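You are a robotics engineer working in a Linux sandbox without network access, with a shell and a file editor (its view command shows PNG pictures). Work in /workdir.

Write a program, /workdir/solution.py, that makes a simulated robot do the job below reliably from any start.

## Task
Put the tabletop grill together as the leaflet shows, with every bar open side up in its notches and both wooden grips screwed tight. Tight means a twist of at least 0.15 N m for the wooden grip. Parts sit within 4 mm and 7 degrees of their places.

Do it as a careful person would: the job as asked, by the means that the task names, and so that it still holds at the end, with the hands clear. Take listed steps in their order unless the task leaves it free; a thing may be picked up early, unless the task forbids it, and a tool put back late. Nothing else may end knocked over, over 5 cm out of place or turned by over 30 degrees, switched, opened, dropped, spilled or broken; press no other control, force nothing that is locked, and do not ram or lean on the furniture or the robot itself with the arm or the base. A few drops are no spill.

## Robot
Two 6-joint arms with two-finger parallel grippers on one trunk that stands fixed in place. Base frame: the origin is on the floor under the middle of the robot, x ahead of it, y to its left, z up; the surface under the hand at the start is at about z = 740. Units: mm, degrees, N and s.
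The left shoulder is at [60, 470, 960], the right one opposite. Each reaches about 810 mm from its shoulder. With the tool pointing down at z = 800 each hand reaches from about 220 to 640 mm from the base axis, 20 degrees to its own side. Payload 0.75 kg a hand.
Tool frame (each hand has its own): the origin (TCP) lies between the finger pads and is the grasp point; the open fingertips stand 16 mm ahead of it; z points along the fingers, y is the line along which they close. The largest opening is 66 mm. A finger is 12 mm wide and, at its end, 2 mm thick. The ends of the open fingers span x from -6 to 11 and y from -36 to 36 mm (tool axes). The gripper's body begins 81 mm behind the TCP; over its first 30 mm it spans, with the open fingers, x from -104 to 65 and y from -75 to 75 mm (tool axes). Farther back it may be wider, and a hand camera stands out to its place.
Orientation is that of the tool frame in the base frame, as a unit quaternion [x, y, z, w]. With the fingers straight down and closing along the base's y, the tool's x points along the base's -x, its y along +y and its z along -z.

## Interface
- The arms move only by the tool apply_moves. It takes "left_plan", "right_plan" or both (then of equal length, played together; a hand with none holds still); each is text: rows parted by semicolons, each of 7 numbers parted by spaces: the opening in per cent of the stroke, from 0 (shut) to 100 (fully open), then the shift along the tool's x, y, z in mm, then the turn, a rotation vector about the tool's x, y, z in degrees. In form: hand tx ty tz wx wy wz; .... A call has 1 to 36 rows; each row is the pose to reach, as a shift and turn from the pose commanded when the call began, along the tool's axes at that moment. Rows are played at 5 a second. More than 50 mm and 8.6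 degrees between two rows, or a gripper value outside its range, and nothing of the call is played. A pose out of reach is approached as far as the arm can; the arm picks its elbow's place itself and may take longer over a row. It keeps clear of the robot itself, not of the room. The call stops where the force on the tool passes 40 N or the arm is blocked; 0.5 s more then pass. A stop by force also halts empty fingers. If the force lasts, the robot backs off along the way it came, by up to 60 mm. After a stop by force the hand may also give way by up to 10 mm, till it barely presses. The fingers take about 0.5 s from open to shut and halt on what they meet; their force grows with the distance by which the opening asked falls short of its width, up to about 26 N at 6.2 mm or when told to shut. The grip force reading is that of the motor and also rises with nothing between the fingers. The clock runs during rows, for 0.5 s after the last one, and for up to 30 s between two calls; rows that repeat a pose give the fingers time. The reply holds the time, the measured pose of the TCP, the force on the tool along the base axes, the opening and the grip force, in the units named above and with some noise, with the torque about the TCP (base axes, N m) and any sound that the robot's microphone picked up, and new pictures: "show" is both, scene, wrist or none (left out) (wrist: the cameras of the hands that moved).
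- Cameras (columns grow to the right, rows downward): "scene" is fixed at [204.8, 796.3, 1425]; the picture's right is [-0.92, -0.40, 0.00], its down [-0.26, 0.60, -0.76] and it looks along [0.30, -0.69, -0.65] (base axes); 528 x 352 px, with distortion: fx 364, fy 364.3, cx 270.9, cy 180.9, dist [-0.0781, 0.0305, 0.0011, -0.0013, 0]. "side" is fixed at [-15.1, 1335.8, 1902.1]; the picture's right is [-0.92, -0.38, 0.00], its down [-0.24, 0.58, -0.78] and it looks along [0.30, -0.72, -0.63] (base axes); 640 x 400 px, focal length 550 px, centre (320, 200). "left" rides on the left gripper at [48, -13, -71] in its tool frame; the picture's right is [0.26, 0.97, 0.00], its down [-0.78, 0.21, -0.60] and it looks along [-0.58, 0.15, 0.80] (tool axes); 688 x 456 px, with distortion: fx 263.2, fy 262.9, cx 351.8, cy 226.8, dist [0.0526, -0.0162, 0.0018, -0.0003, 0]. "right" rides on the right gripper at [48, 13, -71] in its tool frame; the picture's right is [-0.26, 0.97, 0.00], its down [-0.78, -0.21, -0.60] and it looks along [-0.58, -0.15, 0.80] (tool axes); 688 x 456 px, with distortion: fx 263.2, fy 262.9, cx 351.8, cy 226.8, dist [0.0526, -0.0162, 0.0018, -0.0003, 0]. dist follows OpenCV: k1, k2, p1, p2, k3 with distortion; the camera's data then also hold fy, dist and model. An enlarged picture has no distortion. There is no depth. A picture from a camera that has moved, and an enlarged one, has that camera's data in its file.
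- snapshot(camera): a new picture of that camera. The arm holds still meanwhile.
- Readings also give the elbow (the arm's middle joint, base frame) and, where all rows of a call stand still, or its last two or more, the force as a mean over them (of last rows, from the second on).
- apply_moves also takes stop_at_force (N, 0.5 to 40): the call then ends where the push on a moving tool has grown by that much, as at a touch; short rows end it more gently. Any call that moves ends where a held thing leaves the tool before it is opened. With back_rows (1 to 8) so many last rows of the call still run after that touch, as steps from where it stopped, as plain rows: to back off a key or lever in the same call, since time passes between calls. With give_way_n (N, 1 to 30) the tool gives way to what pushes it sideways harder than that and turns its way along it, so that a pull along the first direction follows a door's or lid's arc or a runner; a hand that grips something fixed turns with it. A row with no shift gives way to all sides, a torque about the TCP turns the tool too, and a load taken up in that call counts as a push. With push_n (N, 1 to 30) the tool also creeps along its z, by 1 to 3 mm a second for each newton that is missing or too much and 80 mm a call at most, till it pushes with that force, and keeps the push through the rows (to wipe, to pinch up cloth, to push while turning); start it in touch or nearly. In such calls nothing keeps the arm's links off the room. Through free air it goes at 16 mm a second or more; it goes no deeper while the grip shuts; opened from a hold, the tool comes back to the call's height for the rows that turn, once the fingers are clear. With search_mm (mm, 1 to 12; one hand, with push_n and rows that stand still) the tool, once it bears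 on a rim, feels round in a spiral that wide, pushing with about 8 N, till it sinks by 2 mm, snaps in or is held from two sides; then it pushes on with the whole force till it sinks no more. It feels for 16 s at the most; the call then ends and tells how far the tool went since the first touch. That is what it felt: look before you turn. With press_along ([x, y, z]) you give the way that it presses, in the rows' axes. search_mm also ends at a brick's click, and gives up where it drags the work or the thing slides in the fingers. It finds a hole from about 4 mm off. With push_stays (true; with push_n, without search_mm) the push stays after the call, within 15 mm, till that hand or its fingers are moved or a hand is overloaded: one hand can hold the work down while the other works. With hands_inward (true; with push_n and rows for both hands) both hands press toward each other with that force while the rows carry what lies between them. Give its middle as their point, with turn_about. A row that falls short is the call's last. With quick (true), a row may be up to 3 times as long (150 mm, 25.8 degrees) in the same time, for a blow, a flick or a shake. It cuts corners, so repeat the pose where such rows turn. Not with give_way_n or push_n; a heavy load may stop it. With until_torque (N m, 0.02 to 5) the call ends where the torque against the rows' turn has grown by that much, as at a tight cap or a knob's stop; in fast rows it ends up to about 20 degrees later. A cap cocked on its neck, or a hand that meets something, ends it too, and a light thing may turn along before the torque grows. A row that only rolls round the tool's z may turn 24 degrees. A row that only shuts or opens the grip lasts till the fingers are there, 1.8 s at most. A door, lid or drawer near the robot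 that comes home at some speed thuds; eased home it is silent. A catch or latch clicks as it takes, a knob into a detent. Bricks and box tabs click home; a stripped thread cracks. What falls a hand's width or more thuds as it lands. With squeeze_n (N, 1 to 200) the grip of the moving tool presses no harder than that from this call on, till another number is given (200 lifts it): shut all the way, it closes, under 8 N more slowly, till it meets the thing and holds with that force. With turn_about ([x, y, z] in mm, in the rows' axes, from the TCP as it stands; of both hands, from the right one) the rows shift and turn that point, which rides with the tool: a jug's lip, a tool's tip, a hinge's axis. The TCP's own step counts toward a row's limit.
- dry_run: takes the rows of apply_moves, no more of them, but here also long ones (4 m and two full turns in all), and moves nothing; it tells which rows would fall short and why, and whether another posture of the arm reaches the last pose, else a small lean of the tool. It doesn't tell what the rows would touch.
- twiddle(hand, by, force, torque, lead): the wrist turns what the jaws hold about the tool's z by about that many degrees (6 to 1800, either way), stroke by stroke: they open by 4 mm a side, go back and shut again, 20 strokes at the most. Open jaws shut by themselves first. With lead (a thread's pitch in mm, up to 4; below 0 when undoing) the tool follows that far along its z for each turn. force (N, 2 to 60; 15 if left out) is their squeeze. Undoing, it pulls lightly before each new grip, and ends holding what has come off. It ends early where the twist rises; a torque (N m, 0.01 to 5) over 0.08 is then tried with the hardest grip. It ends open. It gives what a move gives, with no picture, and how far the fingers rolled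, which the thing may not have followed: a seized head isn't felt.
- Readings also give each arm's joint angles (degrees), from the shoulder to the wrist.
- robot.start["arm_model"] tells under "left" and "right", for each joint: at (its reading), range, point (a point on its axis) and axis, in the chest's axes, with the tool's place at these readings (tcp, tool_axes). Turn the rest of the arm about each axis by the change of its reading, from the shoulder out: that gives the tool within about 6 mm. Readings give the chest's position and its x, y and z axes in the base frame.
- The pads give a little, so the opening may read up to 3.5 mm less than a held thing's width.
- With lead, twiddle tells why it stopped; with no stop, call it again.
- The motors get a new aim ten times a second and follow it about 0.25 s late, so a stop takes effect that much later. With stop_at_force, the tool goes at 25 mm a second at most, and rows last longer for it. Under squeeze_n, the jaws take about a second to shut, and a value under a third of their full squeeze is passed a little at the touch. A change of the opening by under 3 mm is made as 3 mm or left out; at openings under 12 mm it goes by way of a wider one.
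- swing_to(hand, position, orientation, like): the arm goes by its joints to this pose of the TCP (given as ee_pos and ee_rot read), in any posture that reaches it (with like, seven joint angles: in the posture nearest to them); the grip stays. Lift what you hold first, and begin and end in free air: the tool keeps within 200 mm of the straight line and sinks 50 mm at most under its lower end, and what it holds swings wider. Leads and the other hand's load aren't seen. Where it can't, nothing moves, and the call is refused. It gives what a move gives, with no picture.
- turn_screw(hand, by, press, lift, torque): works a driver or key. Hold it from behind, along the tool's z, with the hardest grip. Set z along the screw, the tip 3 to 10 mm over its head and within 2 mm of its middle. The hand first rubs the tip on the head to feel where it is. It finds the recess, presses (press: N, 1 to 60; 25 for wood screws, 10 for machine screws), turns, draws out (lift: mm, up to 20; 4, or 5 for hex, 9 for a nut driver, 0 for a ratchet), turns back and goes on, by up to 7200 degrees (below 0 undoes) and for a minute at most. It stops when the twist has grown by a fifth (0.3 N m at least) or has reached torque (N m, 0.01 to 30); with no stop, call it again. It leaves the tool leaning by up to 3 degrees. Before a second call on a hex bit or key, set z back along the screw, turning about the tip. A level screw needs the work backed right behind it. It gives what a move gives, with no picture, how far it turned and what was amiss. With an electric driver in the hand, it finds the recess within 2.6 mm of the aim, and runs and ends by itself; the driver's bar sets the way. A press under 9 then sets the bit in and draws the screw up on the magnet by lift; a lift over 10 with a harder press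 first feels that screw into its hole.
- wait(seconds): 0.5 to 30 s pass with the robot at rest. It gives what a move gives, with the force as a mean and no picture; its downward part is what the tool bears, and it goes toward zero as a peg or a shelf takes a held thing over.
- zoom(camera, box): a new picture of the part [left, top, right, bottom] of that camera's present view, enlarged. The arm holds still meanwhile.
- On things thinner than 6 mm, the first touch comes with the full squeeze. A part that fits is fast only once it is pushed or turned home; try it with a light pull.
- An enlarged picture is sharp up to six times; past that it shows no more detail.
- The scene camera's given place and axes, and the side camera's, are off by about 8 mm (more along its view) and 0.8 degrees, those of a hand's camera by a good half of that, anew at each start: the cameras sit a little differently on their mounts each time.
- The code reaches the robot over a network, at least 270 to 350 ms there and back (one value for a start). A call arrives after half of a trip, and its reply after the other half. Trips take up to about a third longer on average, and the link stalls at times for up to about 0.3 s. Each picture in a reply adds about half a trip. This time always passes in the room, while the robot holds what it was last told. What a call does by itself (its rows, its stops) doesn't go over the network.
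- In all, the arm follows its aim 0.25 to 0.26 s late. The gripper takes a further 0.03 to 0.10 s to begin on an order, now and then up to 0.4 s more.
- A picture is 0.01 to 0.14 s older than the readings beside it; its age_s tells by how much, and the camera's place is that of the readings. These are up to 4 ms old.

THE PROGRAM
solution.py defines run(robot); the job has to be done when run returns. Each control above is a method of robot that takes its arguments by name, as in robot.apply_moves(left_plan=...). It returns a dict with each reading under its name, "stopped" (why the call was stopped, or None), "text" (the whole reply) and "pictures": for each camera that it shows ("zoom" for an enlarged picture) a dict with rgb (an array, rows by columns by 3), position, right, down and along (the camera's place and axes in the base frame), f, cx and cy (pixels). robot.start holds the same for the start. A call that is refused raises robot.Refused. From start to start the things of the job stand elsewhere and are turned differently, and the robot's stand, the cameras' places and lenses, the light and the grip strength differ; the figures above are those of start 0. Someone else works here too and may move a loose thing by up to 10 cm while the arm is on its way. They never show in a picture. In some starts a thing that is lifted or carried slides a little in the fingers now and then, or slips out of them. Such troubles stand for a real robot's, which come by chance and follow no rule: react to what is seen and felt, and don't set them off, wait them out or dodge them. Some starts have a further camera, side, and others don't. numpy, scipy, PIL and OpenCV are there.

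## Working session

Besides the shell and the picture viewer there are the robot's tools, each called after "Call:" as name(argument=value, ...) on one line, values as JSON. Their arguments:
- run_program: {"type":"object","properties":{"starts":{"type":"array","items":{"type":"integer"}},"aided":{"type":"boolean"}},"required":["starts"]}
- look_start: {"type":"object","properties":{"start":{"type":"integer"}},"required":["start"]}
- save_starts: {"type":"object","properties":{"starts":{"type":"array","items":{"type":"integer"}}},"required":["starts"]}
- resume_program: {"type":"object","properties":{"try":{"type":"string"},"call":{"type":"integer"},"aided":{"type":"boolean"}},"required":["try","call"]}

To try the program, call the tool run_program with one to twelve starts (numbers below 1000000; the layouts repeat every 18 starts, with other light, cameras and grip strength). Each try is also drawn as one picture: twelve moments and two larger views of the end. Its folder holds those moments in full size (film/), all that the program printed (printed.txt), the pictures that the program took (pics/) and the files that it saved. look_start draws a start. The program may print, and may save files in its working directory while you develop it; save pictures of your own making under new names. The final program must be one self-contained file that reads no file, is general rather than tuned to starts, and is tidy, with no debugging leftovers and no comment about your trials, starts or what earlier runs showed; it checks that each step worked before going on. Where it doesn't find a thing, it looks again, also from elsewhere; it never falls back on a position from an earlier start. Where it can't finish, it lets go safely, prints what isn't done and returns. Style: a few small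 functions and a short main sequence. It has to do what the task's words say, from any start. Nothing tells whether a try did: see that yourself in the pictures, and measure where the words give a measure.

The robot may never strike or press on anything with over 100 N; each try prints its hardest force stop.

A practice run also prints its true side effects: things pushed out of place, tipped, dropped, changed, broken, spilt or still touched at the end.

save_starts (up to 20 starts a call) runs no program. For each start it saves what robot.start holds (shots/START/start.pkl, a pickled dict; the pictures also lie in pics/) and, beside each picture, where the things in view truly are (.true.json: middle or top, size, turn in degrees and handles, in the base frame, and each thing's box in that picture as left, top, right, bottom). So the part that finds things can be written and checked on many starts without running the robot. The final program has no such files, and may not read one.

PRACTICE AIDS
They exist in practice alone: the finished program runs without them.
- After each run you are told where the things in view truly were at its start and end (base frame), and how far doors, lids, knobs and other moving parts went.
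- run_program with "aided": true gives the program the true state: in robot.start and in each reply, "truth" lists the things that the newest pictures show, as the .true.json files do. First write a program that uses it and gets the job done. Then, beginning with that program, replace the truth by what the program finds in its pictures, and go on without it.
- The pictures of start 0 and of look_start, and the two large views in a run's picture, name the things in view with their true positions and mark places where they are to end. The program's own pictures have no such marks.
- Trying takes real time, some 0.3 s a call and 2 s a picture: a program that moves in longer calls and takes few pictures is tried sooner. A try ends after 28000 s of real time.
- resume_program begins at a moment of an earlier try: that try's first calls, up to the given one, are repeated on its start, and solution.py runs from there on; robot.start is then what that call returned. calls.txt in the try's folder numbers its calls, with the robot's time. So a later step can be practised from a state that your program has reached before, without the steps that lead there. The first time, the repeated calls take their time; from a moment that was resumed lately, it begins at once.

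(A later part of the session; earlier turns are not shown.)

```bash
cd /workdir; cat src/g_motion.py src/h_look.py
```

```text
# ---------------------------------------------------------------- moving

HOME = np.array([10, -20, 100, 0, 90, 0.0])
HAND_BALLS = np.array([[0, 0, -200, 55], [0, 0, -145, 55], [0, 0, -95, 80], [-85, 0, -115, 42], [55, 0, -80, 38],
                       [0, 0, -45, 62], [0, 0, 0, 40]])
TRUNK = [block((0, 183), (-585, 585), (TABLE, 848))] + [lathe(*shoulder(side)[:2], [(radius, TABLE), (radius, top)])
                                                        for side in (-1, 1) for radius, top in ((115, 920), (75, 1100))]


class Trouble(Exception):
    """A step that did not go as planned."""


@functools.lru_cache(None)
def hand_points(width):
    solids = gripper_solids(width)
    return np.concatenate([skin(solids[:2], 4), skin(solids[2:], 14)])


def bulk(arm):
    """Points on the hand and on what it holds, in the tool's axes."""
    if arm.held:
        return np.concatenate([hand_points(round(arm.width)), carry(arm.held.pose, arm.held.shape.skin)])
    return hand_points(round(max(arm.width, arm.opening)))


def obstacles(world, *but):
    return relief_of(world.known(*but), TRUNK + world.barriers)


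def balls(arm, q):
    """Spheres round the forearm, the hand and what it holds."""
    frames, own = links(arm.side, q), HAND_BALLS
    if arm.held:
        own = np.concatenate([own, np.insert(carry(arm.held.pose, arm.held.kind.core), 3, 25, 1)])
    forearm = shift(z=np.arange(0, 300, 60))[:, :3, 3]
    return np.concatenate([carry(frames[2], forearm), carry(frames[5], own[:, :3])], -2), np.r_[[45] * 5, own[:, 3]]


def arm_gap(arm, q, other, other_q):
    (a, ra), (b, rb) = balls(arm, q), balls(other, other_q)
    return (norm(a[..., :, None, :] - b[..., None, :, :], axis=-1) - ra[:, None] - rb).min((-1, -2))


def order(world, control, **arguments):
    """Calls one of the robot's controls and takes the readings."""
    try:
        reply = getattr(world.robot, control)(**arguments)
    except world.robot.Refused as refusal:
        raise Trouble(refusal)
    for arm in world.arms:
        arm.read(reply)
    return reply


def note_stop(arm, reply):
    """After a stop, or a pose out of reach, the commanded pose is no longer known well."""
    reason = reply["stopped"] or ("out of reach" in reply["text"] and "a pose was out of reach")
    if reason:
        arm.aim, arm.sense, arm.adrift = arm.q + lead(arm, arm.q, 0), np.zeros(6), True
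        if arm.held and "left the tool" in reason:
            arm.held.lose()
    return reason


def lead(arm, q, sense):
    """How far ahead of each joint its aim lies while it turns in this sense. The shoulder's grows with its load."""
    load = 0.68 * np.sin((q[1] + 11) * DEG) + 0.41 * np.sin((q[1] + q[2]) * DEG)
    play, sag = np.array([[0.13, 0.47 + 0.78 * load, 0.38, 0.17, 0.19, 0.13], [0, 1.68 * load, 0.33, 0, 0.1, 0]])
    return sense * play - sag - arm.trim


def swing(world, arm, q):
    """Goes to joint angles by the robot's own means, after which the commanded pose is known."""
    aim = q + lead(arm, q, 0)
    T = forward(arm.side, aim)
    reply = order(world, "swing_to", hand=arm.name, position=T[:3, 3].tolist(), like=np.insert(q, 2, 0).tolist(),
                  orientation=Rotation.from_matrix(T[:3, :3]).as_quat().tolist())
    arm.aim, arm.sense, arm.adrift = aim, np.zeros(6), False
    if note_stop(arm, reply):
        raise Trouble(reply["stopped"])


def command(world, arm, aims, **options):
    """Sends joint aims as rows; returns why the robot stopped, if it did."""
    for first in range(0, len(aims), 22):
        part = np.array(aims[first:first + 22])
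        steps = step_of(inv(forward(arm.side, arm.aim)) @ forward(arm.side, part))
        rows = ";".join(" ".join(f"{v:.3f}" for v in (arm.opening / OPEN * 100, *step[3:], *step[:3])) for step in steps)
        reply = order(world, "apply_moves", squeeze_n=arm.squeeze, **{arm.name + "_plan": rows}, **options)
        arm.aim = part[-1]
        if reason := note_stop(arm, reply):
            return reason


def between(arm, start, end, stride=45.0):
    """Joint angles on the way from start to end, at most stride apart."""
    T = forward(arm.side, np.linspace(start, end, 9))
    steps = step_of(inv(T[:-1]) @ T[1:])
    count = 8 * max(norm(steps[:, 3:], axis=1).max() / stride, norm(steps[:, :3], axis=1).max() / 7.5)
    return list(np.linspace(start, end, int(count) + 2)[1:])


def follow(world, arm, path, onward=False):
    """Goes along joint angles, each joint led by as much as it trails. onward builds on the lead that it has now."""
    at, aims = arm.q, [arm.aim]
    extra = onward * (arm.aim - at - lead(arm, at, arm.sense))
    for q in path:
        moves = abs(q - at) > 0.03
        arm.sense, at = np.where(moves, np.sign(q - at), arm.sense), np.where(moves, q, at)
        aims += between(arm, aims[-1], at + lead(arm, at, arm.sense) + extra)
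    world.drift(arm, abs(np.diff([arm.q, *path], axis=0)).sum(0))
    if reason := command(world, arm, aims[1:] + aims[-1:] * (not onward)):
        raise Trouble(reason)


def line(arm, start, end, stride):
    step = step_of(inv(start) @ end)
    count = int(max(norm(step[3:]) / stride, norm(step[:3]) / 5)) + 1
    return list(arm.joints(start @ frame(np.outer(np.arange(1, count + 1) / count, step))))


def nudge(world, arm, tool, marks, least=0.55):
    """A short step that brings marks (tool axes) to where they are at a tool pose.
    Shoulder and elbow have much play, so they turn back only for more than least degrees."""
    points, twists, weights = carry(arm.tool(), marks), arm.tool_slopes(arm.q)[:, :6].T, (1, 1, 0.5)
    J = ((np.cross(twists[:, None, :3] * DEG, points) + twists[:, None, 3:]) * weights).reshape(6, -1).T
    error = ((carry(tool, marks) - points) * weights).ravel()
    if abs(error).max() > 60:
        raise Trouble("the hand is far from its place")
    step = np.linalg.lstsq(J, error, rcond=None)[0]
    free = (step * arm.sense >= 0) | (abs(step) > (0, least, least, 0, 0, 0))
    follow(world, arm, [arm.q + np.linalg.lstsq(J * free, error, rcond=None)[0]], onward=True)


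def settle(world, arm, tool, marks, within):
    """Corrects in free air until the marks are at their places."""
    for _ in range(4):
        if norm((carry(arm.tool(), marks) - carry(tool, marks)) * (1, 1, 0.3), axis=1).max() < within:
            break
        nudge(world, arm, tool, marks)


def is_in_way(arm, path, other):
    return arm_gap(arm, np.array(path), other, other.q).min() < 15


def way(world, arm, goal, relief):
    """The lowest clear path to joint angles, if there is one: straight up, across by the joints, straight down."""
    points, ends, other = bulk(arm), arm.tool(np.array([arm.q, goal])), world.other(arm)
    heights = (0, 25, 50, 80, 120, 170, 230, 300)
    for up, down in sorted(itertools.product(heights, heights), key=sum):
        rise = line(arm, ends[0], shift(z=up) @ ends[0], 15) if up else [arm.q]
        fall = line(arm, ends[1], shift(z=down) @ ends[1], 25)[::-1] if down else []
        across = between(arm, rise[-1], (fall + [goal])[0], 15)
        path = rise + across[2::3] + fall + [goal]
        if joint_room(np.array(path)).min() < -6 or other.held and goal is not HOME and is_in_way(arm, path, other):
            continue
        if relief.room(carry(arm.tool(np.array(rise[-1:] + across)), points), 10).min() > 12:
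            return path


def travel(world, arm, goal):
    """Goes to joint angles through free air; the other arm makes room unless it holds something."""
    if arm.adrift:
        arm.adrift = False
        swing(world, arm, arm.joints(shift(z=20) @ arm.tool()).clip(JOINT_LOW - 3, JOINT_HIGH))
    other, path = world.other(arm), way(world, arm, goal, obstacles(world))
    if path is None:
        raise Trouble("no clear way")
    if goal is not HOME and norm(other.q - HOME) > 5 and is_in_way(arm, path, other):
        travel(world, other, HOME)
    follow(world, arm, path)
    arm.trim += 0.1 * (arm.q - goal).clip(-0.5, 0.5) * (abs(path[0] - goal) > 3)


def set_opening(world, arm, opening):
    """Lets the arm go slack where it is and moves the fingers."""
    arm.opening, arm.sense = opening, 0.5 * arm.sense
    aims = between(arm, arm.aim, arm.q + lead(arm, arm.q, arm.sense))
    command(world, arm, aims + aims[-1:])


# ---------------------------------------------------------------- looking

def viewpoint(world, arm, points, distances, elevations, unlike, thing=None):
    """Joint angles from which a hand camera sees the points well, and from another side than the directions unlike."""
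    count, centre, other = 4000, points.mean(0), world.other(arm)
    azimuth, spin = RANDOM.uniform(-180, 180, (2, count))
    distance, elevation, pitch = (RANDOM.uniform(*ends, count) for ends in (distances, elevations, (14, 28)))
    cameras = (shift(*centre) @ turn("z", azimuth) @ turn("y", 90 - elevation) @ shift(z=distance) @ turn("x", 180)
               @ turn("z", spin) @ turn("x", -pitch))
    q = arm.joints(cameras @ inv(arm.lens()))
    costs = abs(q - arm.q).max(1) / 300 + abs(q[:, 3]) / 200 + distance / 500
    for direction in unlike:
        costs += np.maximum(0, unit(cameras[:, :3, 3] - centre) @ direction) ** 3
    costs[(joint_room(q) < 3) | (arm_gap(arm, q, other, other.q) < 25)] = np.inf
    relief, best = obstacles(world), (np.inf, None)
    for k in np.argsort(costs)[:150]:
        if costs[k] < best[0] and relief.room(carry(arm.tool(q[k]), bulk(arm)), 10) > 25:
            view = View(arm.sample, arm, q[k], arm.width)
            seen = unhidden(view.picture, carry(inv(camera_of(view)), points), world.screens(view, thing))
            cost = costs[k] + 3 * (1 - len(seen) / len(points))
            if cost < best[0] and way(world, arm, q[k], relief):
                best = (cost, q[k])
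    return best[1]


def take_picture(world, arm, points=None):
    """A picture by a hand camera, enlarged round the points if some are given."""
    order(world, "wait", seconds=0.5)
    if points is None:
        data = world.robot.snapshot(camera=arm.name)["pictures"][arm.name]
    else:
        pixels = arm.sample.project(carry(inv(arm.tool() @ arm.lens()), points)).clip(0, arm.sample.size)
        size = arm.sample.size * np.clip(((np.ptp(pixels, axis=0) + 24) / arm.sample.size).max(), 0.2, 0.9)
        corner = ((pixels.min(0) + pixels.max(0) - size) / 2).clip(0, arm.sample.size - size)
        data = world.robot.zoom(camera=arm.name, box=np.r_[corner, corner + size].round().tolist())["pictures"]["zoom"]
    return View(Picture(data, arm.cast), arm, inverse(arm.side, shift(*-arm.bias) @ arm.given_tool(data)), arm.width)


def sight(view, point):
    return unit(camera_of(view)[:3, 3] - point)


def look_over(world, arm, area, earlier, enlarge=True):
    """A list with a view of an area (x, y, radius) from another side than the earlier views; empty if there is none."""
    points = np.concatenate([circle(*area[:2], 0, share * area[2], 8)[1:] for share in (0.5, 1)])
    points[:, 2] = np.maximum(TABLE + 20, 3 - relief_of(world.known()).room(points[:, None], 10))
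    unlike = [sight(view, points.mean(0)) for view in earlier]
    q = viewpoint(world, arm, points, (1.2 * area[2] + 120, 1.6 * area[2] + 240), (45, 85), unlike)
    if q is None:
        return []
    travel(world, arm, q)
    return [take_picture(world, arm, np.concatenate([points, points - (0, 0, 25)]) if enlarge else None)]


def looker(world, y):
    """The arm on that side, unless its hand is full."""
    arm = world.arms[int(y < 0)]
    return world.other(arm) if arm.held and abs(y) < 250 else arm


def free_seats(world, kind):
    """Places made for a kind of part, on the boards or in the grill."""
    boards = [(world.box, kind.seats), (world.rack, RACK_SEATS if kind is GRILL_BAR else ()),
              (world.board, HOLDER_SEATS if kind is NOTCHED_BEARER else PEG_SEATS if kind is WOODEN_GRIP else ())]
    seats = [board.pose @ seat for board, seats in boards if board.pose is not None for seat in seats]
    return [seat for seat in seats if not any(is_at(thing, seat, 10) for thing in world.known() if thing.kind is kind)]


def is_at(thing, place, within):
    """Whether a thing sits within so many millimetres, and twice as many degrees, of a place."""
    if thing.pose is None or thing.holder:
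        return False
    step = step_of(inv(place @ shift(*thing.shape.middle)) @ thing.pose @ thing.kind.spins @ shift(*thing.shape.middle))
    ends = step[:, :3] * np.maximum(0.5, np.array([0, 1, 1]) * thing.shape.high[0] * DEG) * (1, 1, len(thing.kind.spins) < 3)
    gaps = np.maximum(norm(step[:, 3:] * (0.8, 0.8, 1), axis=1), norm(ends, axis=1))
    return bool(((gaps < within) & (abs(step[:, 2]) < 20)).any())


def verify(world, thing, guess, views):
    """Takes two closer looks from other sides at what may be a thing. True if two views agree on its pose."""
    kind, centre, close = thing.kind, carry(guess, thing.shape.middle[None])[0], []
    for _ in range(2):
        for view in look_over(world, looker(world, centre[1]), (*centre[:2], thing.shape.radius + 25), views[-1:] + close):
            close.append(view)
            observe(world, view)
    relief = relief_of(world.known() if kind.grasps else [])
    stances = turn("x", np.arange(0, 181, 30)) if len(kind.stances) > 2 else kind.stances
    turns = (turn("z", heading(guess)) @ BOTH_WAYS[:, None] @ stances).reshape(-1, 4, 4)
    poses = [guess, *settled(relief, thing.shape, shift(*centre) @ turns @ shift(*-thing.shape.middle))]
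    trials = [(pose, leeway(relief, kind, pose), view) for view in close[:1] for pose in poses]
    return (hunt(world, thing, trials + trials_in(world, close, kind, (*centre[:2], 60)), close + views, needed=2)
            or hunt(world, thing, leaning(world, close, kind, (*centre[:2], 60)), close + views, needed=3))


def discover(world, thing, views, area):
    """Tries to find a lost thing anywhere in an area; where it was lost, it may lean on something. True if it is found."""
    before = world.save()
    if not (hunt(world, thing, trials_in(world, views[-1:], thing.kind, area), views)
            or area[:2] == thing.last and hunt(world, thing, leaning(world, views, thing.kind, area), views)):
        return False
    guess = thing.pose
    world.restore(before)
    return verify(world, thing, guess, views)


def search(world, things, views, area):
    """Tries to find lost things in the views, first in their seats and then anywhere in an area."""
    for anywhere in (False, True):
        failed = []
        for thing in things:
            if thing.pose is None and thing.kind.name not in failed:
                seats = [(seat, SEATED, view) for view in views[-1:] for seat in free_seats(world, thing.kind)]
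                if not (discover(world, thing, views, area) if anywhere else hunt(world, thing, seats, views)):
                    failed.append(thing.kind.name)


def find(world, things):
    """Looks for lost things round where they were last, each place from two sides, and then all over the table."""
    places = [(*place, 170) for place in dict.fromkeys(thing.last for thing in things if thing.pose is None)]
    everywhere = [(x, y, 170) for x in (340, 560) for y in range(-500, 501, 200)]
    everywhere.sort(key=lambda area: min((np.hypot(area[0] - x, area[1] - y) for x, y, _ in places), default=0))
    for area in places + everywhere:
        arm, views = looker(world, area[1]), []
        for _ in range(2):
            if all(thing.pose is not None for thing in things):
                return
            for view in look_over(world, arm, area, views):
                views.append(view)
                observe(world, view)
                search(world, things, views, (*area[:2], area[2] + 60))


def relocate(world, thing, guesses, views):
    """Finds a thing anew: at one of the guesses (pose, spread), in the views, or by looking round. What is on it goes along."""
    riders = [(part, inv(thing.pose) @ part.pose) for part in world.riders(thing)]
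    for lost in [thing] + [part for part, _ in riders]:
        lost.lose()
    for view in views:
        observe(world, view)
    if not hunt(world, thing, [(*guess, view) for view in views[-1:] for guess in guesses], views):
        search(world, [thing], views, (*thing.last, 150))
        find(world, [thing])
    if thing.pose is None:
        raise Trouble(f"the {thing.kind.name} is not to be seen")
    for part, pose in riders:
        world.put(part, thing.pose @ pose, SEATED)


def reexamine(world, thing, earlier):
    """Takes a close look at a thing that has not shown where it should, and looks for it if it is not there."""
    close = look_over(world, looker(world, thing.pose[1, 3]), (*thing.pose[:2, 3], min(170, thing.shape.radius + 25)), earlier)
    if close and thing not in observe(world, close[0]):
        relocate(world, thing, [(thing.pose, ANYHOW if thing.kind.grasps else LEVEL)], close)


def inspect(world):
    """Looks at the grill from two sides."""
    views, shown, matched = [], [], []
    for arm in world.arms:
        for view in look_over(world, arm, (*world.box.pose[:2, 3], 150), views):
            views.append(view)
            matched += observe(world, view)
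            shown += [part for part in world.riders(world.box) if shows_much(world, view, part)]
    for thing in [world.box] + world.riders(world.box):
        if thing not in matched and (thing in shown or thing is world.box):
            reexamine(world, thing, views)


def find_boards(world, views):
    """The boards are told apart by what lies on them. That also matches one place on, or turned, so the bare outline decides."""
    mix_ups = {world.rack: (RACK, shift(y=[-30, 0, 30])),
               world.board: (BOARD, [*shift(y=[-38, 0, 38]), *shift(y=[112, 150, 188]) @ turn("z", 180)])}
    for board in (world.box, world.rack, world.board):
        before, kind = world.save(), board.kind
        if board.pose is None and hunt(world, board, trials_in(world, views, kind, (500, 0, 560)), views, least=200):
            if board in mix_ups:
                bare, steps = mix_ups[board]
                trials = [(board.pose @ step, LEVEL, view) for view in views if shows_much(world, view, board) for step in steps]
                world.restore(before)
                board.kind = kind._replace(shape=bare, tint=ANY_COLOUR)
                if not hunt(world, board, trials, views):
                    board.kind = kind
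    return all(board.pose is not None for board in world.things[:3])


def survey(world):
    """Learns how the cameras sit and finds the firebox, the boards and the parts."""
    world.barriers = [block((150, 999), (-800, 800), (TABLE, 860)), block((620, 999), (-800, 800), (TABLE, 1010))]
    for arm in world.arms:
        swing(world, arm, HOME)
    views = []
    for attempt in range(3):
        for arm in world.arms:
            own = [view for view in views if view.arm is arm]
            for y in (0, 380, 0, 330):
                own += look_over(world, arm, (480, -y * arm.side, 170), own[-2::-2], enlarge=False)
            views = [view for view in views if view.arm is not arm] + own
            if world.box.pose is None:
                world.learn_mount(arm, [view.picture for view in own])
        if find_boards(world, views):
            break
    if world.box.pose is None:
        raise Trouble("the firebox is not to be seen")
    world.barriers = leaflet_room(world.box)
    world.table = table_top(world, views)
    parts = world.things[3:]
    for thing in parts:
        hunt(world, thing, [(seat, SEATED, views[0]) for seat in free_seats(world, thing.kind)[len(thing.kind.seats):]], views)
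        board = world.rack if thing.kind is GRILL_BAR else world.board
        thing.last = thing.last if board.pose is None else tuple(board.pose[:2, 3])
    find(world, parts)


def table_top(world, views):
    """Points that are surely on the table: under the boards, and from there to its near edge, where that shows."""
    corners = np.concatenate([carry(board.pose, board.shape.corners)[:, :2] for board in world.known()])
    xs, scores = corners[:, 0].min() - np.arange(0, 160, 2), 0
    for view in views:
        picture, back = unexplained(world, view), inv(camera_of(view))
        points = carry(back, block(xs, np.arange(-550, 551, 10), [TABLE])).reshape(len(xs), -1, 3)
        normals = picture.normals(points, back[:3, 1]) * picture.shows(points)[..., None]
        scores = scores + picture.rate(picture.project(points), normals, 1.5)
    edge = xs[np.argmax(scores > max(0.25, 0.8 * scores.max()))]
    return np.concatenate([corners, np.column_stack([np.full(len(corners), edge), corners[:, 1]])])


def leaflet_room(box):
    """Steps that enclose the leaflet, which leans back behind the firebox."""
    x, y = carry(box.pose, FIREBOX.corners)[:, 0].max() + 55, box.pose[1, 3]
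    return [block((x + 30 * k, 999), (y - 250, y + 250), (TABLE, TABLE + 52 * (k + 1))) for k in range(5)]
```

```bash
cd /workdir; cat src/d_world.py src/e_parts.py
```

```text
# ---------------------------------------------------------------- what is known of arms and things

FINGERS = finger_shape()
OPEN, FULL_SQUEEZE = 66.0, 200


@functools.lru_cache(None)
def gripper_shape(width, solids=None):
    return Shape(gripper_solids(width)[:solids], spacing=50)


def variance(spread):
    return np.diag(np.square(np.array(spread, float)))


class Arm:
    """An arm's readings and errors: offsets of its six joints, of its base and of its camera."""

    def __init__(self, name, start):
        self.name, self.side = name, 1 if name == "right" else -1
        self.errors, self.slot, self.mount = np.zeros(18), None, camera_mount(self.side)
        self.aim, self.sense, self.trim, self.opening, self.held = None, np.zeros(6), np.zeros(6), OPEN, None
        self.adrift, self.squeeze = False, FULL_SQUEEZE
        self.sample = Picture(start["pictures"][name])
        self.cast = self.colour_cast()
        self.read(start)
        self.bias = (self.given_tool(start["pictures"][name]) - forward(self.side, self.q))[:3, 3]

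    def colour_cast(self):
        """The fingers serve as a grey card."""
        spots = np.concatenate(mirrored([np.linspace((4, 34, 4), (12, 44, -32), 20)], 1))
        colour = np.median(self.sample.at(self.sample.log, self.sample.project(carry(inv(self.mount), spots))[None])[0], 0)
        return colour - colour.mean()

    def read(self, reply):
        """The joint readings are coarse, so the finer reading of the tool's place sharpens them."""
        q = np.delete(reply[self.name + "_joint angles"], 2)
        tcp = forward(self.side, q)[:3, 3]
        J = (adjoint(shift(*-tcp)) @ jacobian(self.side, q))[3:]
        self.q = q + np.linalg.pinv(J) @ (reply[self.name + "_ee_pos"] - tcp)
        self.width, self.torque = reply[self.name + "_grip_width"], reply[self.name + "_torque"]

    def given_tool(self, data):
        axes = Rotation.from_matrix(np.column_stack([data["right"], data["down"], data["along"]]))
        return frame([*axes.as_rotvec() / DEG, *data["position"]]) @ inv(self.mount)

    def base(self):
        return shift(*shoulder(self.side)) @ frame(self.errors[6:12]) @ shift(*-shoulder(self.side))

    def tool(self, q=None):
        """Where the tool truly is at these joint readings."""
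        return self.base() @ forward(self.side, (self.q if q is None else q) + self.errors[:6])

    def joints(self, tool):
        """The joint readings at which the tool truly is at this pose."""
        return inverse(self.side, inv(self.base()) @ tool) - self.errors[:6]

    def lens(self):
        return self.mount @ frame(self.errors[12:])

    def tool_slopes(self, q):
        return np.hstack([jacobian(self.side, q + self.errors[:6]), adjoint(shift(*shoulder(self.side))), np.zeros((6, 6))])

    def first_doubt(self):
        """The hand may be turned by some degrees against its reading, but is shifted by some millimetres only."""
        doubt = variance([1.2, 0.8, 0.8, 2.5, 2, 2.5, 0.15, 0.15, 0.05, 2, 2, 1.2, 0.5, 0.5, 0.5, 4, 4, 8])
        middle = shift(400, -100 * self.side, 800)
        G = (adjoint(inv(middle)) @ self.tool_slopes(inverse(self.side, middle @ turn("y", 180))))[3:]
        return inv(inv(doubt) + G.T @ G / 5 ** 2)


class Thing:
    """pose is in the base frame, in the tool's axes while an arm holds the thing, and None while it is lost."""

    def __init__(self, kind):
        self.kind, self.pose, self.holder, self.grasp, self.slot, self.tight = kind, None, None, None, None, False
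        self.last, self.source, self.failures, self.misses = (450, 0), None, 0, 0

    @property
    def shape(self):
        return self.kind.shape

    def where(self):
        return self.holder.tool() @ self.pose if self.holder else self.pose

    def bears(self, poses):
        return (abs(inv(self.pose) @ poses)[..., :2, 3] < self.shape.high[:2]).all(-1)

    def lose(self):
        if self.pose is not None:
            self.last = tuple(self.where()[:2, 3])
        if self.holder:
            self.holder.held = None
        self.pose, self.holder, self.tight = None, None, False


View = collections.namedtuple("View", "picture arm q width")


def camera_of(view):
    return view.arm.tool(view.q) @ view.arm.lens()


class World:
    """A Kalman filter over the errors of both arms and the poses of all things."""

    def __init__(self, robot, arms, things):
        self.robot, self.arms, self.things, self.barriers, self.table = robot, arms, things, [], None
        self.box, self.board, self.rack = things[:3]
        self.tries = collections.Counter()
        ends = np.cumsum([18] * len(arms) + [6] * len(things))
        for member, first, end in zip(arms + things, [0, *ends], ends):
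            member.slot = slice(first, end)
        self.doubt = np.eye(ends[-1])
        for arm in arms:
            self.doubt[arm.slot, arm.slot] = arm.first_doubt()

    def known(self, *but):
        return [thing for thing in self.things if thing.pose is not None and thing not in but]

    def riders(self, board):
        """The parts that stand on a board, or in the firebox."""
        parts = [thing for thing in self.known() if thing.kind.grasps and not thing.holder and not board.kind.grasps]
        return [part for part in parts if board.bears(part.pose)]

    def other(self, arm):
        return self.arms[arm is self.arms[0]]

    def save(self):
        return self.doubt.copy(), [arm.errors.copy() for arm in self.arms], [thing.pose for thing in self.things]

    def restore(self, saved):
        self.doubt = saved[0].copy()
        for arm, errors in zip(self.arms, saved[1]):
            arm.errors = errors.copy()
        for thing, pose in zip(self.things, saved[2]):
            thing.pose = pose

    def put(self, thing, pose, spread):
        """Starts anew on a thing's pose; spread is along the base's axes, or the tool's for a held thing."""
        thing.pose, thing.misses = pose, 0
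        self.doubt[thing.slot] = self.doubt[:, thing.slot] = 0
        self.doubt[thing.slot, thing.slot] = self.own_axes(thing, spread)

    def loosen(self, thing, spread):
        """Allows that a thing has moved, together with what stands on it."""
        G = np.zeros((len(self.doubt), 6))
        for other in [thing] + self.riders(thing):
            G[other.slot] = adjoint(inv(other.pose) @ thing.pose)
        self.doubt += G @ self.own_axes(thing, spread) @ G.T

    def drift(self, arm, travelled):
        """An arm's errors are not quite the same in another posture."""
        joints = slice(arm.slot.start, arm.slot.start + 6)
        self.doubt[joints, joints] += variance([0.03, 0.04, 0.04, 0.1, 0.1, 0.1]) * min(1, travelled.max() / 40)

    def own_axes(self, thing, spread):
        middle = carry(thing.pose, thing.shape.middle[None])[0]
        A = adjoint(inv(thing.pose) @ shift(*middle))
        return A @ variance(spread) @ A.T

    def relative(self, view, thing):
        """A thing's pose in a view, and how it depends on all unknowns."""
        camera, G = camera_of(view), np.zeros((6, len(self.doubt)))
        place = view.arm.tool(view.q) @ thing.pose if thing.holder is view.arm else thing.where()
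        A = adjoint(inv(place))
        G[:, thing.slot] = np.eye(6)
        G[:, view.arm.slot][:, 12:] = -A @ adjoint(camera)
        if thing.holder is not view.arm:
            G[:, view.arm.slot] -= A @ view.arm.tool_slopes(view.q)
            if thing.holder:
                G[:, thing.holder.slot] += A @ thing.holder.tool_slopes(thing.holder.q)
        return inv(camera) @ place, G

    def screens(self, view, *but):
        """Whatever may stand between the camera and a thing."""
        back = inv(camera_of(view))
        hands = [(gripper_shape(round(view.width), 2), inv(view.arm.lens()), 1.0)]
        hands += [(gripper_shape(round(arm.width)), back @ arm.tool(), 3.0) for arm in self.arms if arm is not view.arm]
        return hands + [(other.shape, back @ other.where(), -0.3) for other in self.known(*but)]

    def fit(self, view, thing, spread):
        pose, G = self.relative(view, thing)
        doubt = G @ self.doubt @ G.T + self.own_axes(thing, spread)
        return align(view.picture, thing.shape, pose, doubt, self.screens(view, thing))

    def learn(self, view, thing, fit, spread=None):
        """Takes a fit in. One that contradicts what was known shows that the thing has moved by up to spread."""
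        H, noise, total = fit.information, self.own_axes(thing, (0.05, 0.05, 0.05, 0.2, 0.2, 0.2)), 0
        pose, G = self.relative(view, thing)
        gap = step_of(inv(pose) @ fit.pose)
        if spread and gap @ solve(np.eye(6) + H @ (G @ self.doubt @ G.T + noise), H @ gap) > 20:
            self.loosen(thing, spread)
        for _ in range(3):
            gain = self.doubt @ G.T @ inv(np.eye(6) + H @ (G @ self.doubt @ G.T + noise))
            change = gain @ (fit.pull + H @ (gap + (G * total).sum(1))) - total
            total = total + change
            for arm in self.arms:
                arm.errors += change[arm.slot]
            for other in self.known():
                other.pose = other.pose @ frame(change[other.slot])
            shrink = gain @ H @ G @ self.doubt
            pose, G = self.relative(view, thing)
            gap = step_of(inv(pose) @ fit.pose)
        self.doubt -= (shrink + shrink.T) / 2

    def learn_mount(self, arm, pictures):
        """The fingers alone stay sharp in the mean of an arm's pictures."""
        picture = copy.copy(pictures[0])
        picture.log = np.log(np.mean([np.exp(p.log) for p in pictures], 0))
        mount = slice(arm.slot.start + 12, arm.slot.stop)
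        A = adjoint(arm.mount)
        fit = max((align(picture, FINGERS, inv(arm.mount @ shift(z=z)), A @ self.doubt[mount, mount] @ A.T)
                   for z in (-8, 0, 8)), key=lambda fit: fit.quality)
        arm.errors[12:] = step_of(inv(fit.pose @ arm.mount))
        self.doubt[mount, mount] = variance((0.25, 0.25, 0.25, 0.35, 0.35, 0.4))
        return fit.quality > 0.65


# ---------------------------------------------------------------- the parts and their places

Kind = collections.namedtuple("Kind", "name shape tint core least stances spins grasps seats", defaults=[(), ()])
Grasp = collections.namedtuple("Grasp", "tool opening width cost sink", defaults=[0])

GREY, RED, AMBER = np.array([-6, 0, 6, 1.8]), np.array([3, -3, 0, -1.7]), np.array([2, 0, -2, -0.7])
ANY_COLOUR = np.array([0, 0, 0, 0.5])
ONE_WAY, BOTH_WAYS, ALL_ROUND = turn("z", [0]), turn("z", [0, 180]), turn("z", np.arange(0, 360, 15))
RACK_SEATS, HOLDER_SEATS, PEG_SEATS = shift(0, np.arange(-90, 91, 30), 14.5), shift(0, [56, 94], 8), shift(125, [-35, -85], 8)


def loaded(carrier, part, seats):
    return Shape(carrier.solids + [carry(seat, solid) for seat in seats for solid in part.solids], spacing=6)


def pinches(offsets, ys, z, opening, width, cost=0):
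    """Grasps across a long part with the fingertips down to height z; the hand may lean along the part."""
    return [Grasp(shift(x, y, z + abs(lean) / 14) @ turn("y", 180 + lean) @ shift(-4, 0, -16), opening, width,
                  cost + (lean / 25) ** 2 + 1.5 * (x / max(1, *offsets)) ** 2)
            for x in offsets for y in ys for lean in range(-40, 41, 8)]


def floor_pinches(shape, rolls):
    """Grasps from above across a long part that has rolled over. The fingertips sink until they touch what it lies on."""
    grasps = []
    for roll in rolls:
        points = carry(turn("x", roll), shape.skin)
        ys = points[abs(points[:, 0]) < 25, 1]
        floor, width = turn("x", -roll) @ shift(0, (ys.min() + ys.max()) / 2, points[:, 2].min()), np.ptp(ys)
        grasps += [grasp._replace(tool=floor @ grasp.tool, sink=2.5) for grasp in pinches((-15, 15), [0], 3, round(width) + 9, width, 4)]
    return grasps


def round_grasps(z, depth, leans, opening, width):
    """Grasps across a round part's axis at height z, with the fingertips depth beyond that point."""
    return [Grasp(shift(z=z) @ turn("y", 180 + lean) @ shift(-3 * (lean != 0), 0, depth - 16), opening, width, 0)
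            for lean in leans]


def along(half, y, z):
    return block(np.linspace(-half, half, 8 // len(y)), y, [z])


BOX = Kind("firebox", FIREBOX, GREY, along(100, (-30, 65), 60), 0.5, ONE_WAY, ONE_WAY)
PARTS_BOARD = Kind("parts board", loaded(BOARD, BEARER, HOLDER_SEATS), GREY, along(110, (56, 94), 26), 0.4, ONE_WAY, ONE_WAY)
BAR_RACK = Kind("bar rack", loaded(RACK, BAR, RACK_SEATS), GREY, along(70, (-60, 60), 24), 0.4, ONE_WAY, BOTH_WAYS)
COAL_PAN = Kind("coal pan", PAN, GREY, along(72, (-25, 25), 10), 0.52, ONE_WAY, BOTH_WAYS,
                pinches((-8, 0, 8), [0], 20, 22, 5.6), shift([0], 17.5, 50))
GREASE_CUP = Kind("grease cup", CUP, RED, block((-9, 9), (-9, 9), (8, 26)), 0.25, turn("y", [0, 90]), ALL_ROUND,
                  round_grasps(26, 6, (0, 12, -12, 24, -24, 36, -36), 46, 34) + round_grasps(17, 6, (45, -45, 90, -90), 46, 34),
                  shift([0], -78.5, 19))
GREASE_GUTTER = Kind("grease gutter", GUTTER, GREY, along(95, [0], 8), 0.55, turn("x", [0, 90, 180]), BOTH_WAYS,
                     pinches((-40, -20, 0, 20, 40), (-10.2, 10.2), 6, 11, 1.6) + floor_pinches(GUTTER, (90, -90, 180)),
                     shift([0], -70, 78.3))
NOTCHED_BEARER = Kind("bearer", BEARER, GREY, along(115, [0], 18), 0.42, turn("x", [0, 90]), BOTH_WAYS,
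                      pinches((-30, -15, 0, 15, 30), [0], 14, 18, 4) + pinches((-30, -15, 15, 30), [0], 20, 14, 4, 2)
                      + floor_pinches(BEARER, (90, -90)), shift(0, [67.5, -32.5], 72))
GRILL_BAR = Kind("bar", BAR, GREY, along(80, [0], 9), 0.55, turn("x", [0, 61, 90, 180]), BOTH_WAYS,
                 pinches((-30, -15, 0, 15, 30), [0], 8.5, 24, 16) + pinches((-20, 0, 20), (-7.35, 7.35), 9.5, 11, 1.3, 8)
                 + floor_pinches(BAR, (61, -61, 90, -90, 180)), shift(np.arange(-90, 91, 30), 17.5, 100) @ turn("z", 90))
WOODEN_GRIP = Kind("wooden grip", GRIP, AMBER, block((-6, 6), (-6, 6), (6, 40)), 0.55, turn("y", [0, 90]), ALL_ROUND,
                   round_grasps(43, 6, [0], 38, 27.6) + round_grasps(36, 7, (25, -25, 40, -40, 50, -50, 65, -65, 90, -90), 38, 27.6)
                   + round_grasps(28, 7, (115, -115, 135, -135), 38, 27.6)
                   + [Grasp(shift(z=25) @ turn("z", a) @ turn("x", 90) @ shift(-3, 0, -9 - a / 4), 62, 50, 2) for a in (0, 5, 10)],
                   shift([-168, 168], 0, 19))
LEAFLET_ORDER = (COAL_PAN, GREASE_CUP, GREASE_GUTTER, NOTCHED_BEARER, GRILL_BAR, WOODEN_GRIP)
```

```bash
cd /workdir; cat src/j_skills.py src/l_job.py src/z_main.py
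```

```text
# ---------------------------------------------------------------- picking and placing

FINGERTIPS = block((-25, 25), (-15, 15), [16])
SPIRAL = np.concatenate([circle(0, 0, 0, radius, count)[1:, :2] for radius, count in ((0, 1), (1.5, 6), (3, 9))])


def recheck(world, thing, view):
    """Makes sure of a thing in a view, or else in an enlarged one. Where it has moved much, it is found again and the plan is void."""
    before = thing.pose
    if thing not in observe(world, view):
        view = take_picture(world, view.arm, outline(thing)[1])
        if thing not in observe(world, view):
            relocate(world, thing, [(before, ANYHOW if thing.kind.grasps else LEVEL)], [view])
            if not is_at(thing, before, 6):
                raise Trouble(f"the {thing.kind.name} has moved")


def grasp_depth(thing, tool):
    """How far the fingertips reach down past the thing's top."""
    own = carry(inv(tool) @ thing.pose, thing.shape.skin)
    return 16 - own[norm(own[:, :2], axis=1) < 25, 2].min()


def close_on(world, thing, arm, grasp):
    """Looks at a thing from just above, goes down round it and shuts the fingers; returns the tool's goal."""
    def aim():
        tools, costs = best_tools(arm, thing.kind, *as_grasped(thing.kind, thing.pose[None], grasp), obstacles(world, thing))
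        if costs[0] == np.inf:
            raise Trouble("no room for the grasp")
        return tools[0]

    arm.opening = OPEN
    world.loosen(thing, (0.3, 0.3, 1, 1.5, 1.5, 0.3) if thing.kind.grasps else SLACK)
    for again in range(4):
        travel(world, arm, arm.joints(aim() @ HOVER))
        if again:
            observe(world, take_picture(world, arm))
        else:
            recheck(world, thing, take_picture(world, arm))
        tool = aim()
        gap = step_of(inv(arm.tool()) @ tool @ HOVER)
        if norm(gap[:3]) < 8 and norm(gap[3:]) < 15:
            break
    else:
        raise Trouble(f"the hand does not get over the {thing.kind.name}")
    arm.opening, depth = as_grasped(thing.kind, thing.pose[None], grasp)[1].opening, grasp_depth(thing, tool) + 4
    follow(world, arm, line(arm, arm.tool(), tool @ shift(z=-depth), 12))
    settle(world, arm, tool @ shift(z=-depth), FINGERTIPS, 1.2)
    for left in (0.6 * depth, 0.25 * depth, -grasp.sink):
        nudge(world, arm, tool @ shift(z=-left), FINGERTIPS, 0.3)
        if (inv(arm.tool()) @ tool)[2, 3] > max(0, left) + 6.5:
            raise Trouble(f"the fingers have met something over the {thing.kind.name}")
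    settle(world, arm, tool @ shift(z=grasp.sink), FINGERTIPS, 1.2)
    shut(world, arm, thing, grasp)
    return tool


def holds(arm, grasp):
    """Whether the opening suits the grasp; the pads give a little."""
    return max(grasp.width - 4, min(0.7, grasp.width - 1.5)) < arm.width < grasp.width + 2.5


def shut(world, arm, thing, grasp):
    arm.squeeze = 15 if thing.kind is GREASE_CUP else FULL_SQUEEZE
    set_opening(world, arm, 0)
    width = arm.width
    if not holds(arm, grasp):
        let_go(world, arm, max(grasp.opening, min(OPEN, width + 8)))
        if thing.kind.grasps:
            thing.lose()
        else:
            world.loosen(thing, LEVEL)
        raise Trouble(f"the fingers shut to {width} mm on the {thing.kind.name}")


def pick(world, thing, arm, grasp):
    tool = close_on(world, thing, arm, grasp)
    centred = frame(step_of(inv(arm.tool()) @ tool) * (0, 1, 0, 1, 0, 1)) @ inv(grasp.tool)
    thing.holder, thing.grasp, thing.source, arm.held = arm, grasp, arm.tool() @ centred, thing
    world.put(thing, centred, (0.7, 1, 0.7, 1, 0.4, 1))


def set_down(world, arm):
    """From here on a held part counts as standing where it is."""
    thing, arm.held = arm.held, None
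    if thing:
        pose, thing.holder = thing.where(), None
        world.put(thing, pose, (2, 2, 1.5, 2, 2, 2))


def let_go(world, arm, opening):
    """Opens the fingers and draws them back."""
    set_down(world, arm)
    set_opening(world, arm, opening)
    start, arm.squeeze = arm.tool(), FULL_SQUEEZE
    follow(world, arm, line(arm, start, start @ shift(z=-30), 6))
    arm.opening = OPEN
    follow(world, arm, line(arm, arm.tool(), start @ HOVER, 15))


def outline(thing):
    """Points on a part and round it."""
    points = carry(thing.where(), thing.shape.skin[::1 + len(thing.shape.skin) // 40])
    return points, np.concatenate([points + d for d in block((-30, 30), (-30, 30), [-15])])


def watch(world, thing, board):
    """Measures how a part sits in the fingers, and the board under it, by the hand's own camera and by the other's."""
    arm, other = thing.holder, world.other(thing.holder)
    world.loosen(thing, (0.3, 4, 0.3, 3, 0.1, 3))
    views = [take_picture(world, arm)]
    matched = observe(world, views[0])
    if thing not in matched and not holds(arm, thing.grasp):
        thing.lose()
        raise Trouble(f"the {thing.kind.name} has slipped out")
    unlike = [unit(thing.where()[:3, 0] * sign) for sign in (1, -1)] if thing.kind.spins is BOTH_WAYS else []
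    for _ in range(3):
        points, around = outline(thing)
        q = viewpoint(world, other, points, (220, 480), (25, 60), unlike, thing)
        if q is None:
            break
        travel(world, other, q)
        views.append(take_picture(world, other, around))
        seen = observe(world, views[-1])
        matched += seen
        if thing in seen:
            break
        unlike.append(sight(views[-1], points.mean(0)))
        world.loosen(thing, (1, 10, 1, 6, 0.2, 6))
        if all([observe(world, view, [thing]) for view in (views[0], views[-1])]):
            break
    if board not in matched and board.bears(thing.where()):
        for view in look_over(world, other, (*board.pose[:2, 3], 170), [], enlarge=False):
            recheck(world, board, view)


def insert(world, thing, place, slack):
    """Lowers a held part until it bears; while it is over slack too high, feels round for the way in. Returns its height."""
    arm, tool, offsets, excess = thing.holder, place @ inv(thing.pose), list(SPIRAL), 0
    span = max(25, 0.7 * thing.shape.high[0])
    marks = carry(thing.pose, block((-span, span), (-25, 25), [0]))

    def height():
        return (thing.where() - place)[2, 3]

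    settle(world, arm, shift(z=height()) @ tool, marks, 0.8)
    for _ in range(40):
        before, down = height(), min(4.5, 7.5 - excess) * (excess < 6)
        if before < -8 or not down and (before < slack or len(offsets) == 1):
            break
        offsets = offsets[not down:]
        nudge(world, arm, shift(*offsets[0], before - down) @ tool, marks, 0.2 if down else 0.55)
        excess = max(0, excess + down - abs(before - height()))
    return height()


def lower(world, thing, step, slack):
    """Carries a held part to the step's place, checks on it there and lets it down. Returns how high it stays."""
    arm, target = thing.holder, step.board.pose @ step.place
    lift = shift(z=8 - obstacles(world).room(carry(target, thing.shape.skin), 5))
    travel(world, arm, arm.joints(lift @ target @ inv(thing.pose)))
    watch(world, thing, step.board)
    return insert(world, thing, step.board.pose @ step.place, slack)


def leave(world, thing, step):
    """Lets go of a part and sees where it has come to rest."""
    let_go(world, step.arm, step.grasp.opening)
    if step.place[2, 2] < -0.3:
        return thing.lose()
    views = [take_picture(world, step.arm), take_picture(world, world.other(step.arm), outline(thing)[1])]
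    relocate(world, thing, [(step.board.pose @ step.place, SEATED), (thing.pose, ANYHOW)], views)


def roll(world, arm, angle, rate, **options):
    """Turns the last joint alone; clockwise seen from above is positive."""
    end = np.r_[arm.aim[:5], angle * arm.side]
    return command(world, arm, np.linspace(arm.aim, end, int(abs(end - arm.aim)[5] / rate) + 2)[1:], **options)


def resists(world, arm):
    """Whether what the fingers hold stays so tight under further turning that they slip on it."""
    torques = []
    for _ in range(4):
        roll(world, arm, arm.aim[5] * arm.side + 4, 5)
        torques.append(arm.torque[2])
    return np.mean(torques[1:]) > 0.18


def screw_tight(world, thing, step):
    """Turns a grip that stands on its stud, stroke by stroke. True once it is tight."""
    arm, upright = step.arm, step.board.pose @ step.place @ shift(z=54) @ turn("y", 180)
    set_down(world, arm)
    for _ in range(10):
        tight = roll(world, arm, 148, 15, until_torque=0.12) and holds(arm, step.grasp) and resists(world, arm)
        if not holds(arm, step.grasp):
            raise Trouble("the fingers have slid off the wooden grip")
        if tight:
            return True
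        set_opening(world, arm, 34)
        if reason := roll(world, arm, -160, 22):
            raise Trouble(reason)
        settle(world, arm, upright @ turn("z", heading(inv(upright) @ arm.tool())), FINGERTIPS, 1.8)
        shut(world, arm, thing, step.grasp)
    return False


# ---------------------------------------------------------------- the job

@contextlib.contextmanager
def attempt(world):
    """After a step that fails, empty hands are drawn back, so that another try can begin."""
    try:
        yield
    except Trouble as trouble:
        print("A step failed:", trouble)
        for arm in world.arms:
            if not arm.held and arm.opening < OPEN:
                with contextlib.suppress(Trouble):
                    let_go(world, arm, min(OPEN, max(arm.opening, arm.width + 8)))
        if world.box.pose is None:
            raise


def occupant(world, kind, seat, within=3):
    return next((thing for thing in world.known() if thing.kind is kind and is_at(thing, world.box.pose @ seat, within)), None)


def is_done(world, kind, seat):
    thing = occupant(world, kind, seat)
    return bool(thing) and (thing.tight or kind is not WOODEN_GRIP)


def missing(world, kinds):
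    return [kind.name for kind in kinds for seat in kind.seats if not is_done(world, kind, seat)]


def put_back(world, thing):
    step = step_to(world, 0, thing.holder, thing.grasp, thing.source)
    lower(world, thing, step, 6)
    leave(world, thing, step)


def next_step(world, kind, seat, spoken_for, ahead=False):
    """The part to move next for a seat, and how. One in a hand, astray in the grill or dropped goes first."""
    goal, things = world.box.pose @ seat, [thing for thing in world.things if thing.kind is kind and thing not in spoken_for]
    for thing in [arm.held for arm in world.arms if arm.held]:
        step = thing in things and route(world, thing, goal, ahead)
        if step and step.cost < np.inf and thing.failures % 3:
            return thing, step
        put_back(world, thing)
    for thing in world.things:
        if thing.pose is not None and thing.misses > 2:
            reexamine(world, thing, [])
    find(world, things)
    options, others = [], [other for other in kind.seats if not np.allclose(other, seat)]
    seated = [occupant(world, kind, other, 8 if kind is WOODEN_GRIP else 3) for other in others]
    for thing in things:
        if thing.pose is not None and not (kind is WOODEN_GRIP and thing in seated):
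            step = route(world, thing, world.box.pose @ seat, ahead)
            urgency = 100 if thing in world.riders(world.box) else 20 * (thing.failures == 1)
            options.append((step.cost + (5 if thing in seated else -urgency), thing, step))
    cost, thing, step = min(options, key=lambda option: option[0], default=(np.inf, None, None))
    if cost == np.inf:
        world.tries[kind.name] += 1
        hemmed = [thing for _, thing, _ in options if thing not in seated and grasp_costs(world, thing, thing.pose[None]) == np.inf]
        if hemmed and not ahead:
            shove(world, RANDOM.choice(hemmed))
        raise Trouble(f"no {kind.name} could be taken to its place")
    return thing, step


def move_part(world, thing, step):
    """Takes a part one step on its way, to a relay or to its seat. A grip is screwed on there."""
    screwed, again = step.final and thing.kind is WOODEN_GRIP, bool(thing.holder)
    thing.failures += 1
    if screwed and is_at(thing, step.board.pose @ step.place, 8):
        close_on(world, thing, step.arm, step.grasp)
    else:
        if not again:
            pick(world, thing, step.arm, step.grasp)
        slack = 9 if screwed else 4.5 if thing.kind.spins is ALL_ROUND else 2.2
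        if lower(world, thing, step, slack) > slack + 5 * again:
            raise Trouble(f"the {thing.kind.name} does not go in")
    tight = screwed and screw_tight(world, thing, step)
    leave(world, thing, step)
    thing.tight = tight
    thing.failures -= is_at(thing, step.board.pose @ step.place, 3 if step.final else 10)


def make_ready(world, kind):
    """Passes parts to the hand that is to fit them, while the empty firebox can still serve for that."""
    ready = []
    for _ in range(5 * len(kind.seats)):
        with attempt(world):
            if len(ready) < len(kind.seats):
                thing, step = next_step(world, kind, kind.seats[len(ready)], ready, ahead=True)
                if step.final:
                    ready.append(thing)
                else:
                    move_part(world, thing, step)
    world.tries.clear()


def install(world, kind):
    """Fills a kind's seats, the farthest first, until each part is seen to sit in its place or too many tries are spent."""
    if kind is GRILL_BAR and not all(occupant(world, NOTCHED_BEARER, seat, 6) for seat in NOTCHED_BEARER.seats):
        return
    seats = kind.seats[np.argsort(-stretches(world, kind, world.box.pose)[0])]
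    while world.tries[kind.name] < 3 * len(seats) + 10:
        filled = list(itertools.takewhile(lambda seat: is_done(world, kind, seat), seats))
        if len(filled) == len(seats):
            return
        world.tries[kind.name] += 1
        with attempt(world):
            move_part(world, *next_step(world, kind, seats[len(filled)], [occupant(world, kind, seat) for seat in filled]))


def assemble(world, kinds):
    """Fits what is missing of these kinds, in their order, and looks the work over."""
    for _ in range(3):
        for kind in kinds:
            install(world, kind)
        with attempt(world):
            inspect(world)
        if not missing(world, kinds):
            return


def retire(world):
    """Sets down what a hand still holds, takes both hands away and tells what is not done."""
    for arm in world.arms:
        with contextlib.suppress(Trouble):
            if arm.held and world.box.pose is not None:
                put_back(world, arm.held)
        with contextlib.suppress(Trouble):
            if arm.opening < OPEN:
                let_go(world, arm, OPEN)
        with contextlib.suppress(Trouble):
            travel(world, arm, HOME)
    left = [kind.name for kind in LEAFLET_ORDER] if world.box.pose is None else missing(world, LEAFLET_ORDER)
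    print("Not done: " + ", ".join(left) if left else "The grill is put together.")


def run(robot):
    arms = [Arm(name, robot.start) for name in ("left", "right")]
    kinds = [BOX, PARTS_BOARD, BAR_RACK] + [kind for kind in LEAFLET_ORDER for _ in kind.seats]
    world = World(robot, arms, [Thing(kind) for kind in kinds])
    try:
        survey(world)
        draw_near(world)
        for kind in (WOODEN_GRIP, GREASE_CUP):
            make_ready(world, kind)
        for stage in range(len(LEAFLET_ORDER)):
            assemble(world, LEAFLET_ORDER[:stage + 1])
        if missing(world, LEAFLET_ORDER):
            world.tries.clear()
            assemble(world, LEAFLET_ORDER)
    except Trouble as trouble:
        print("Stopped:", trouble)
    retire(world)
```

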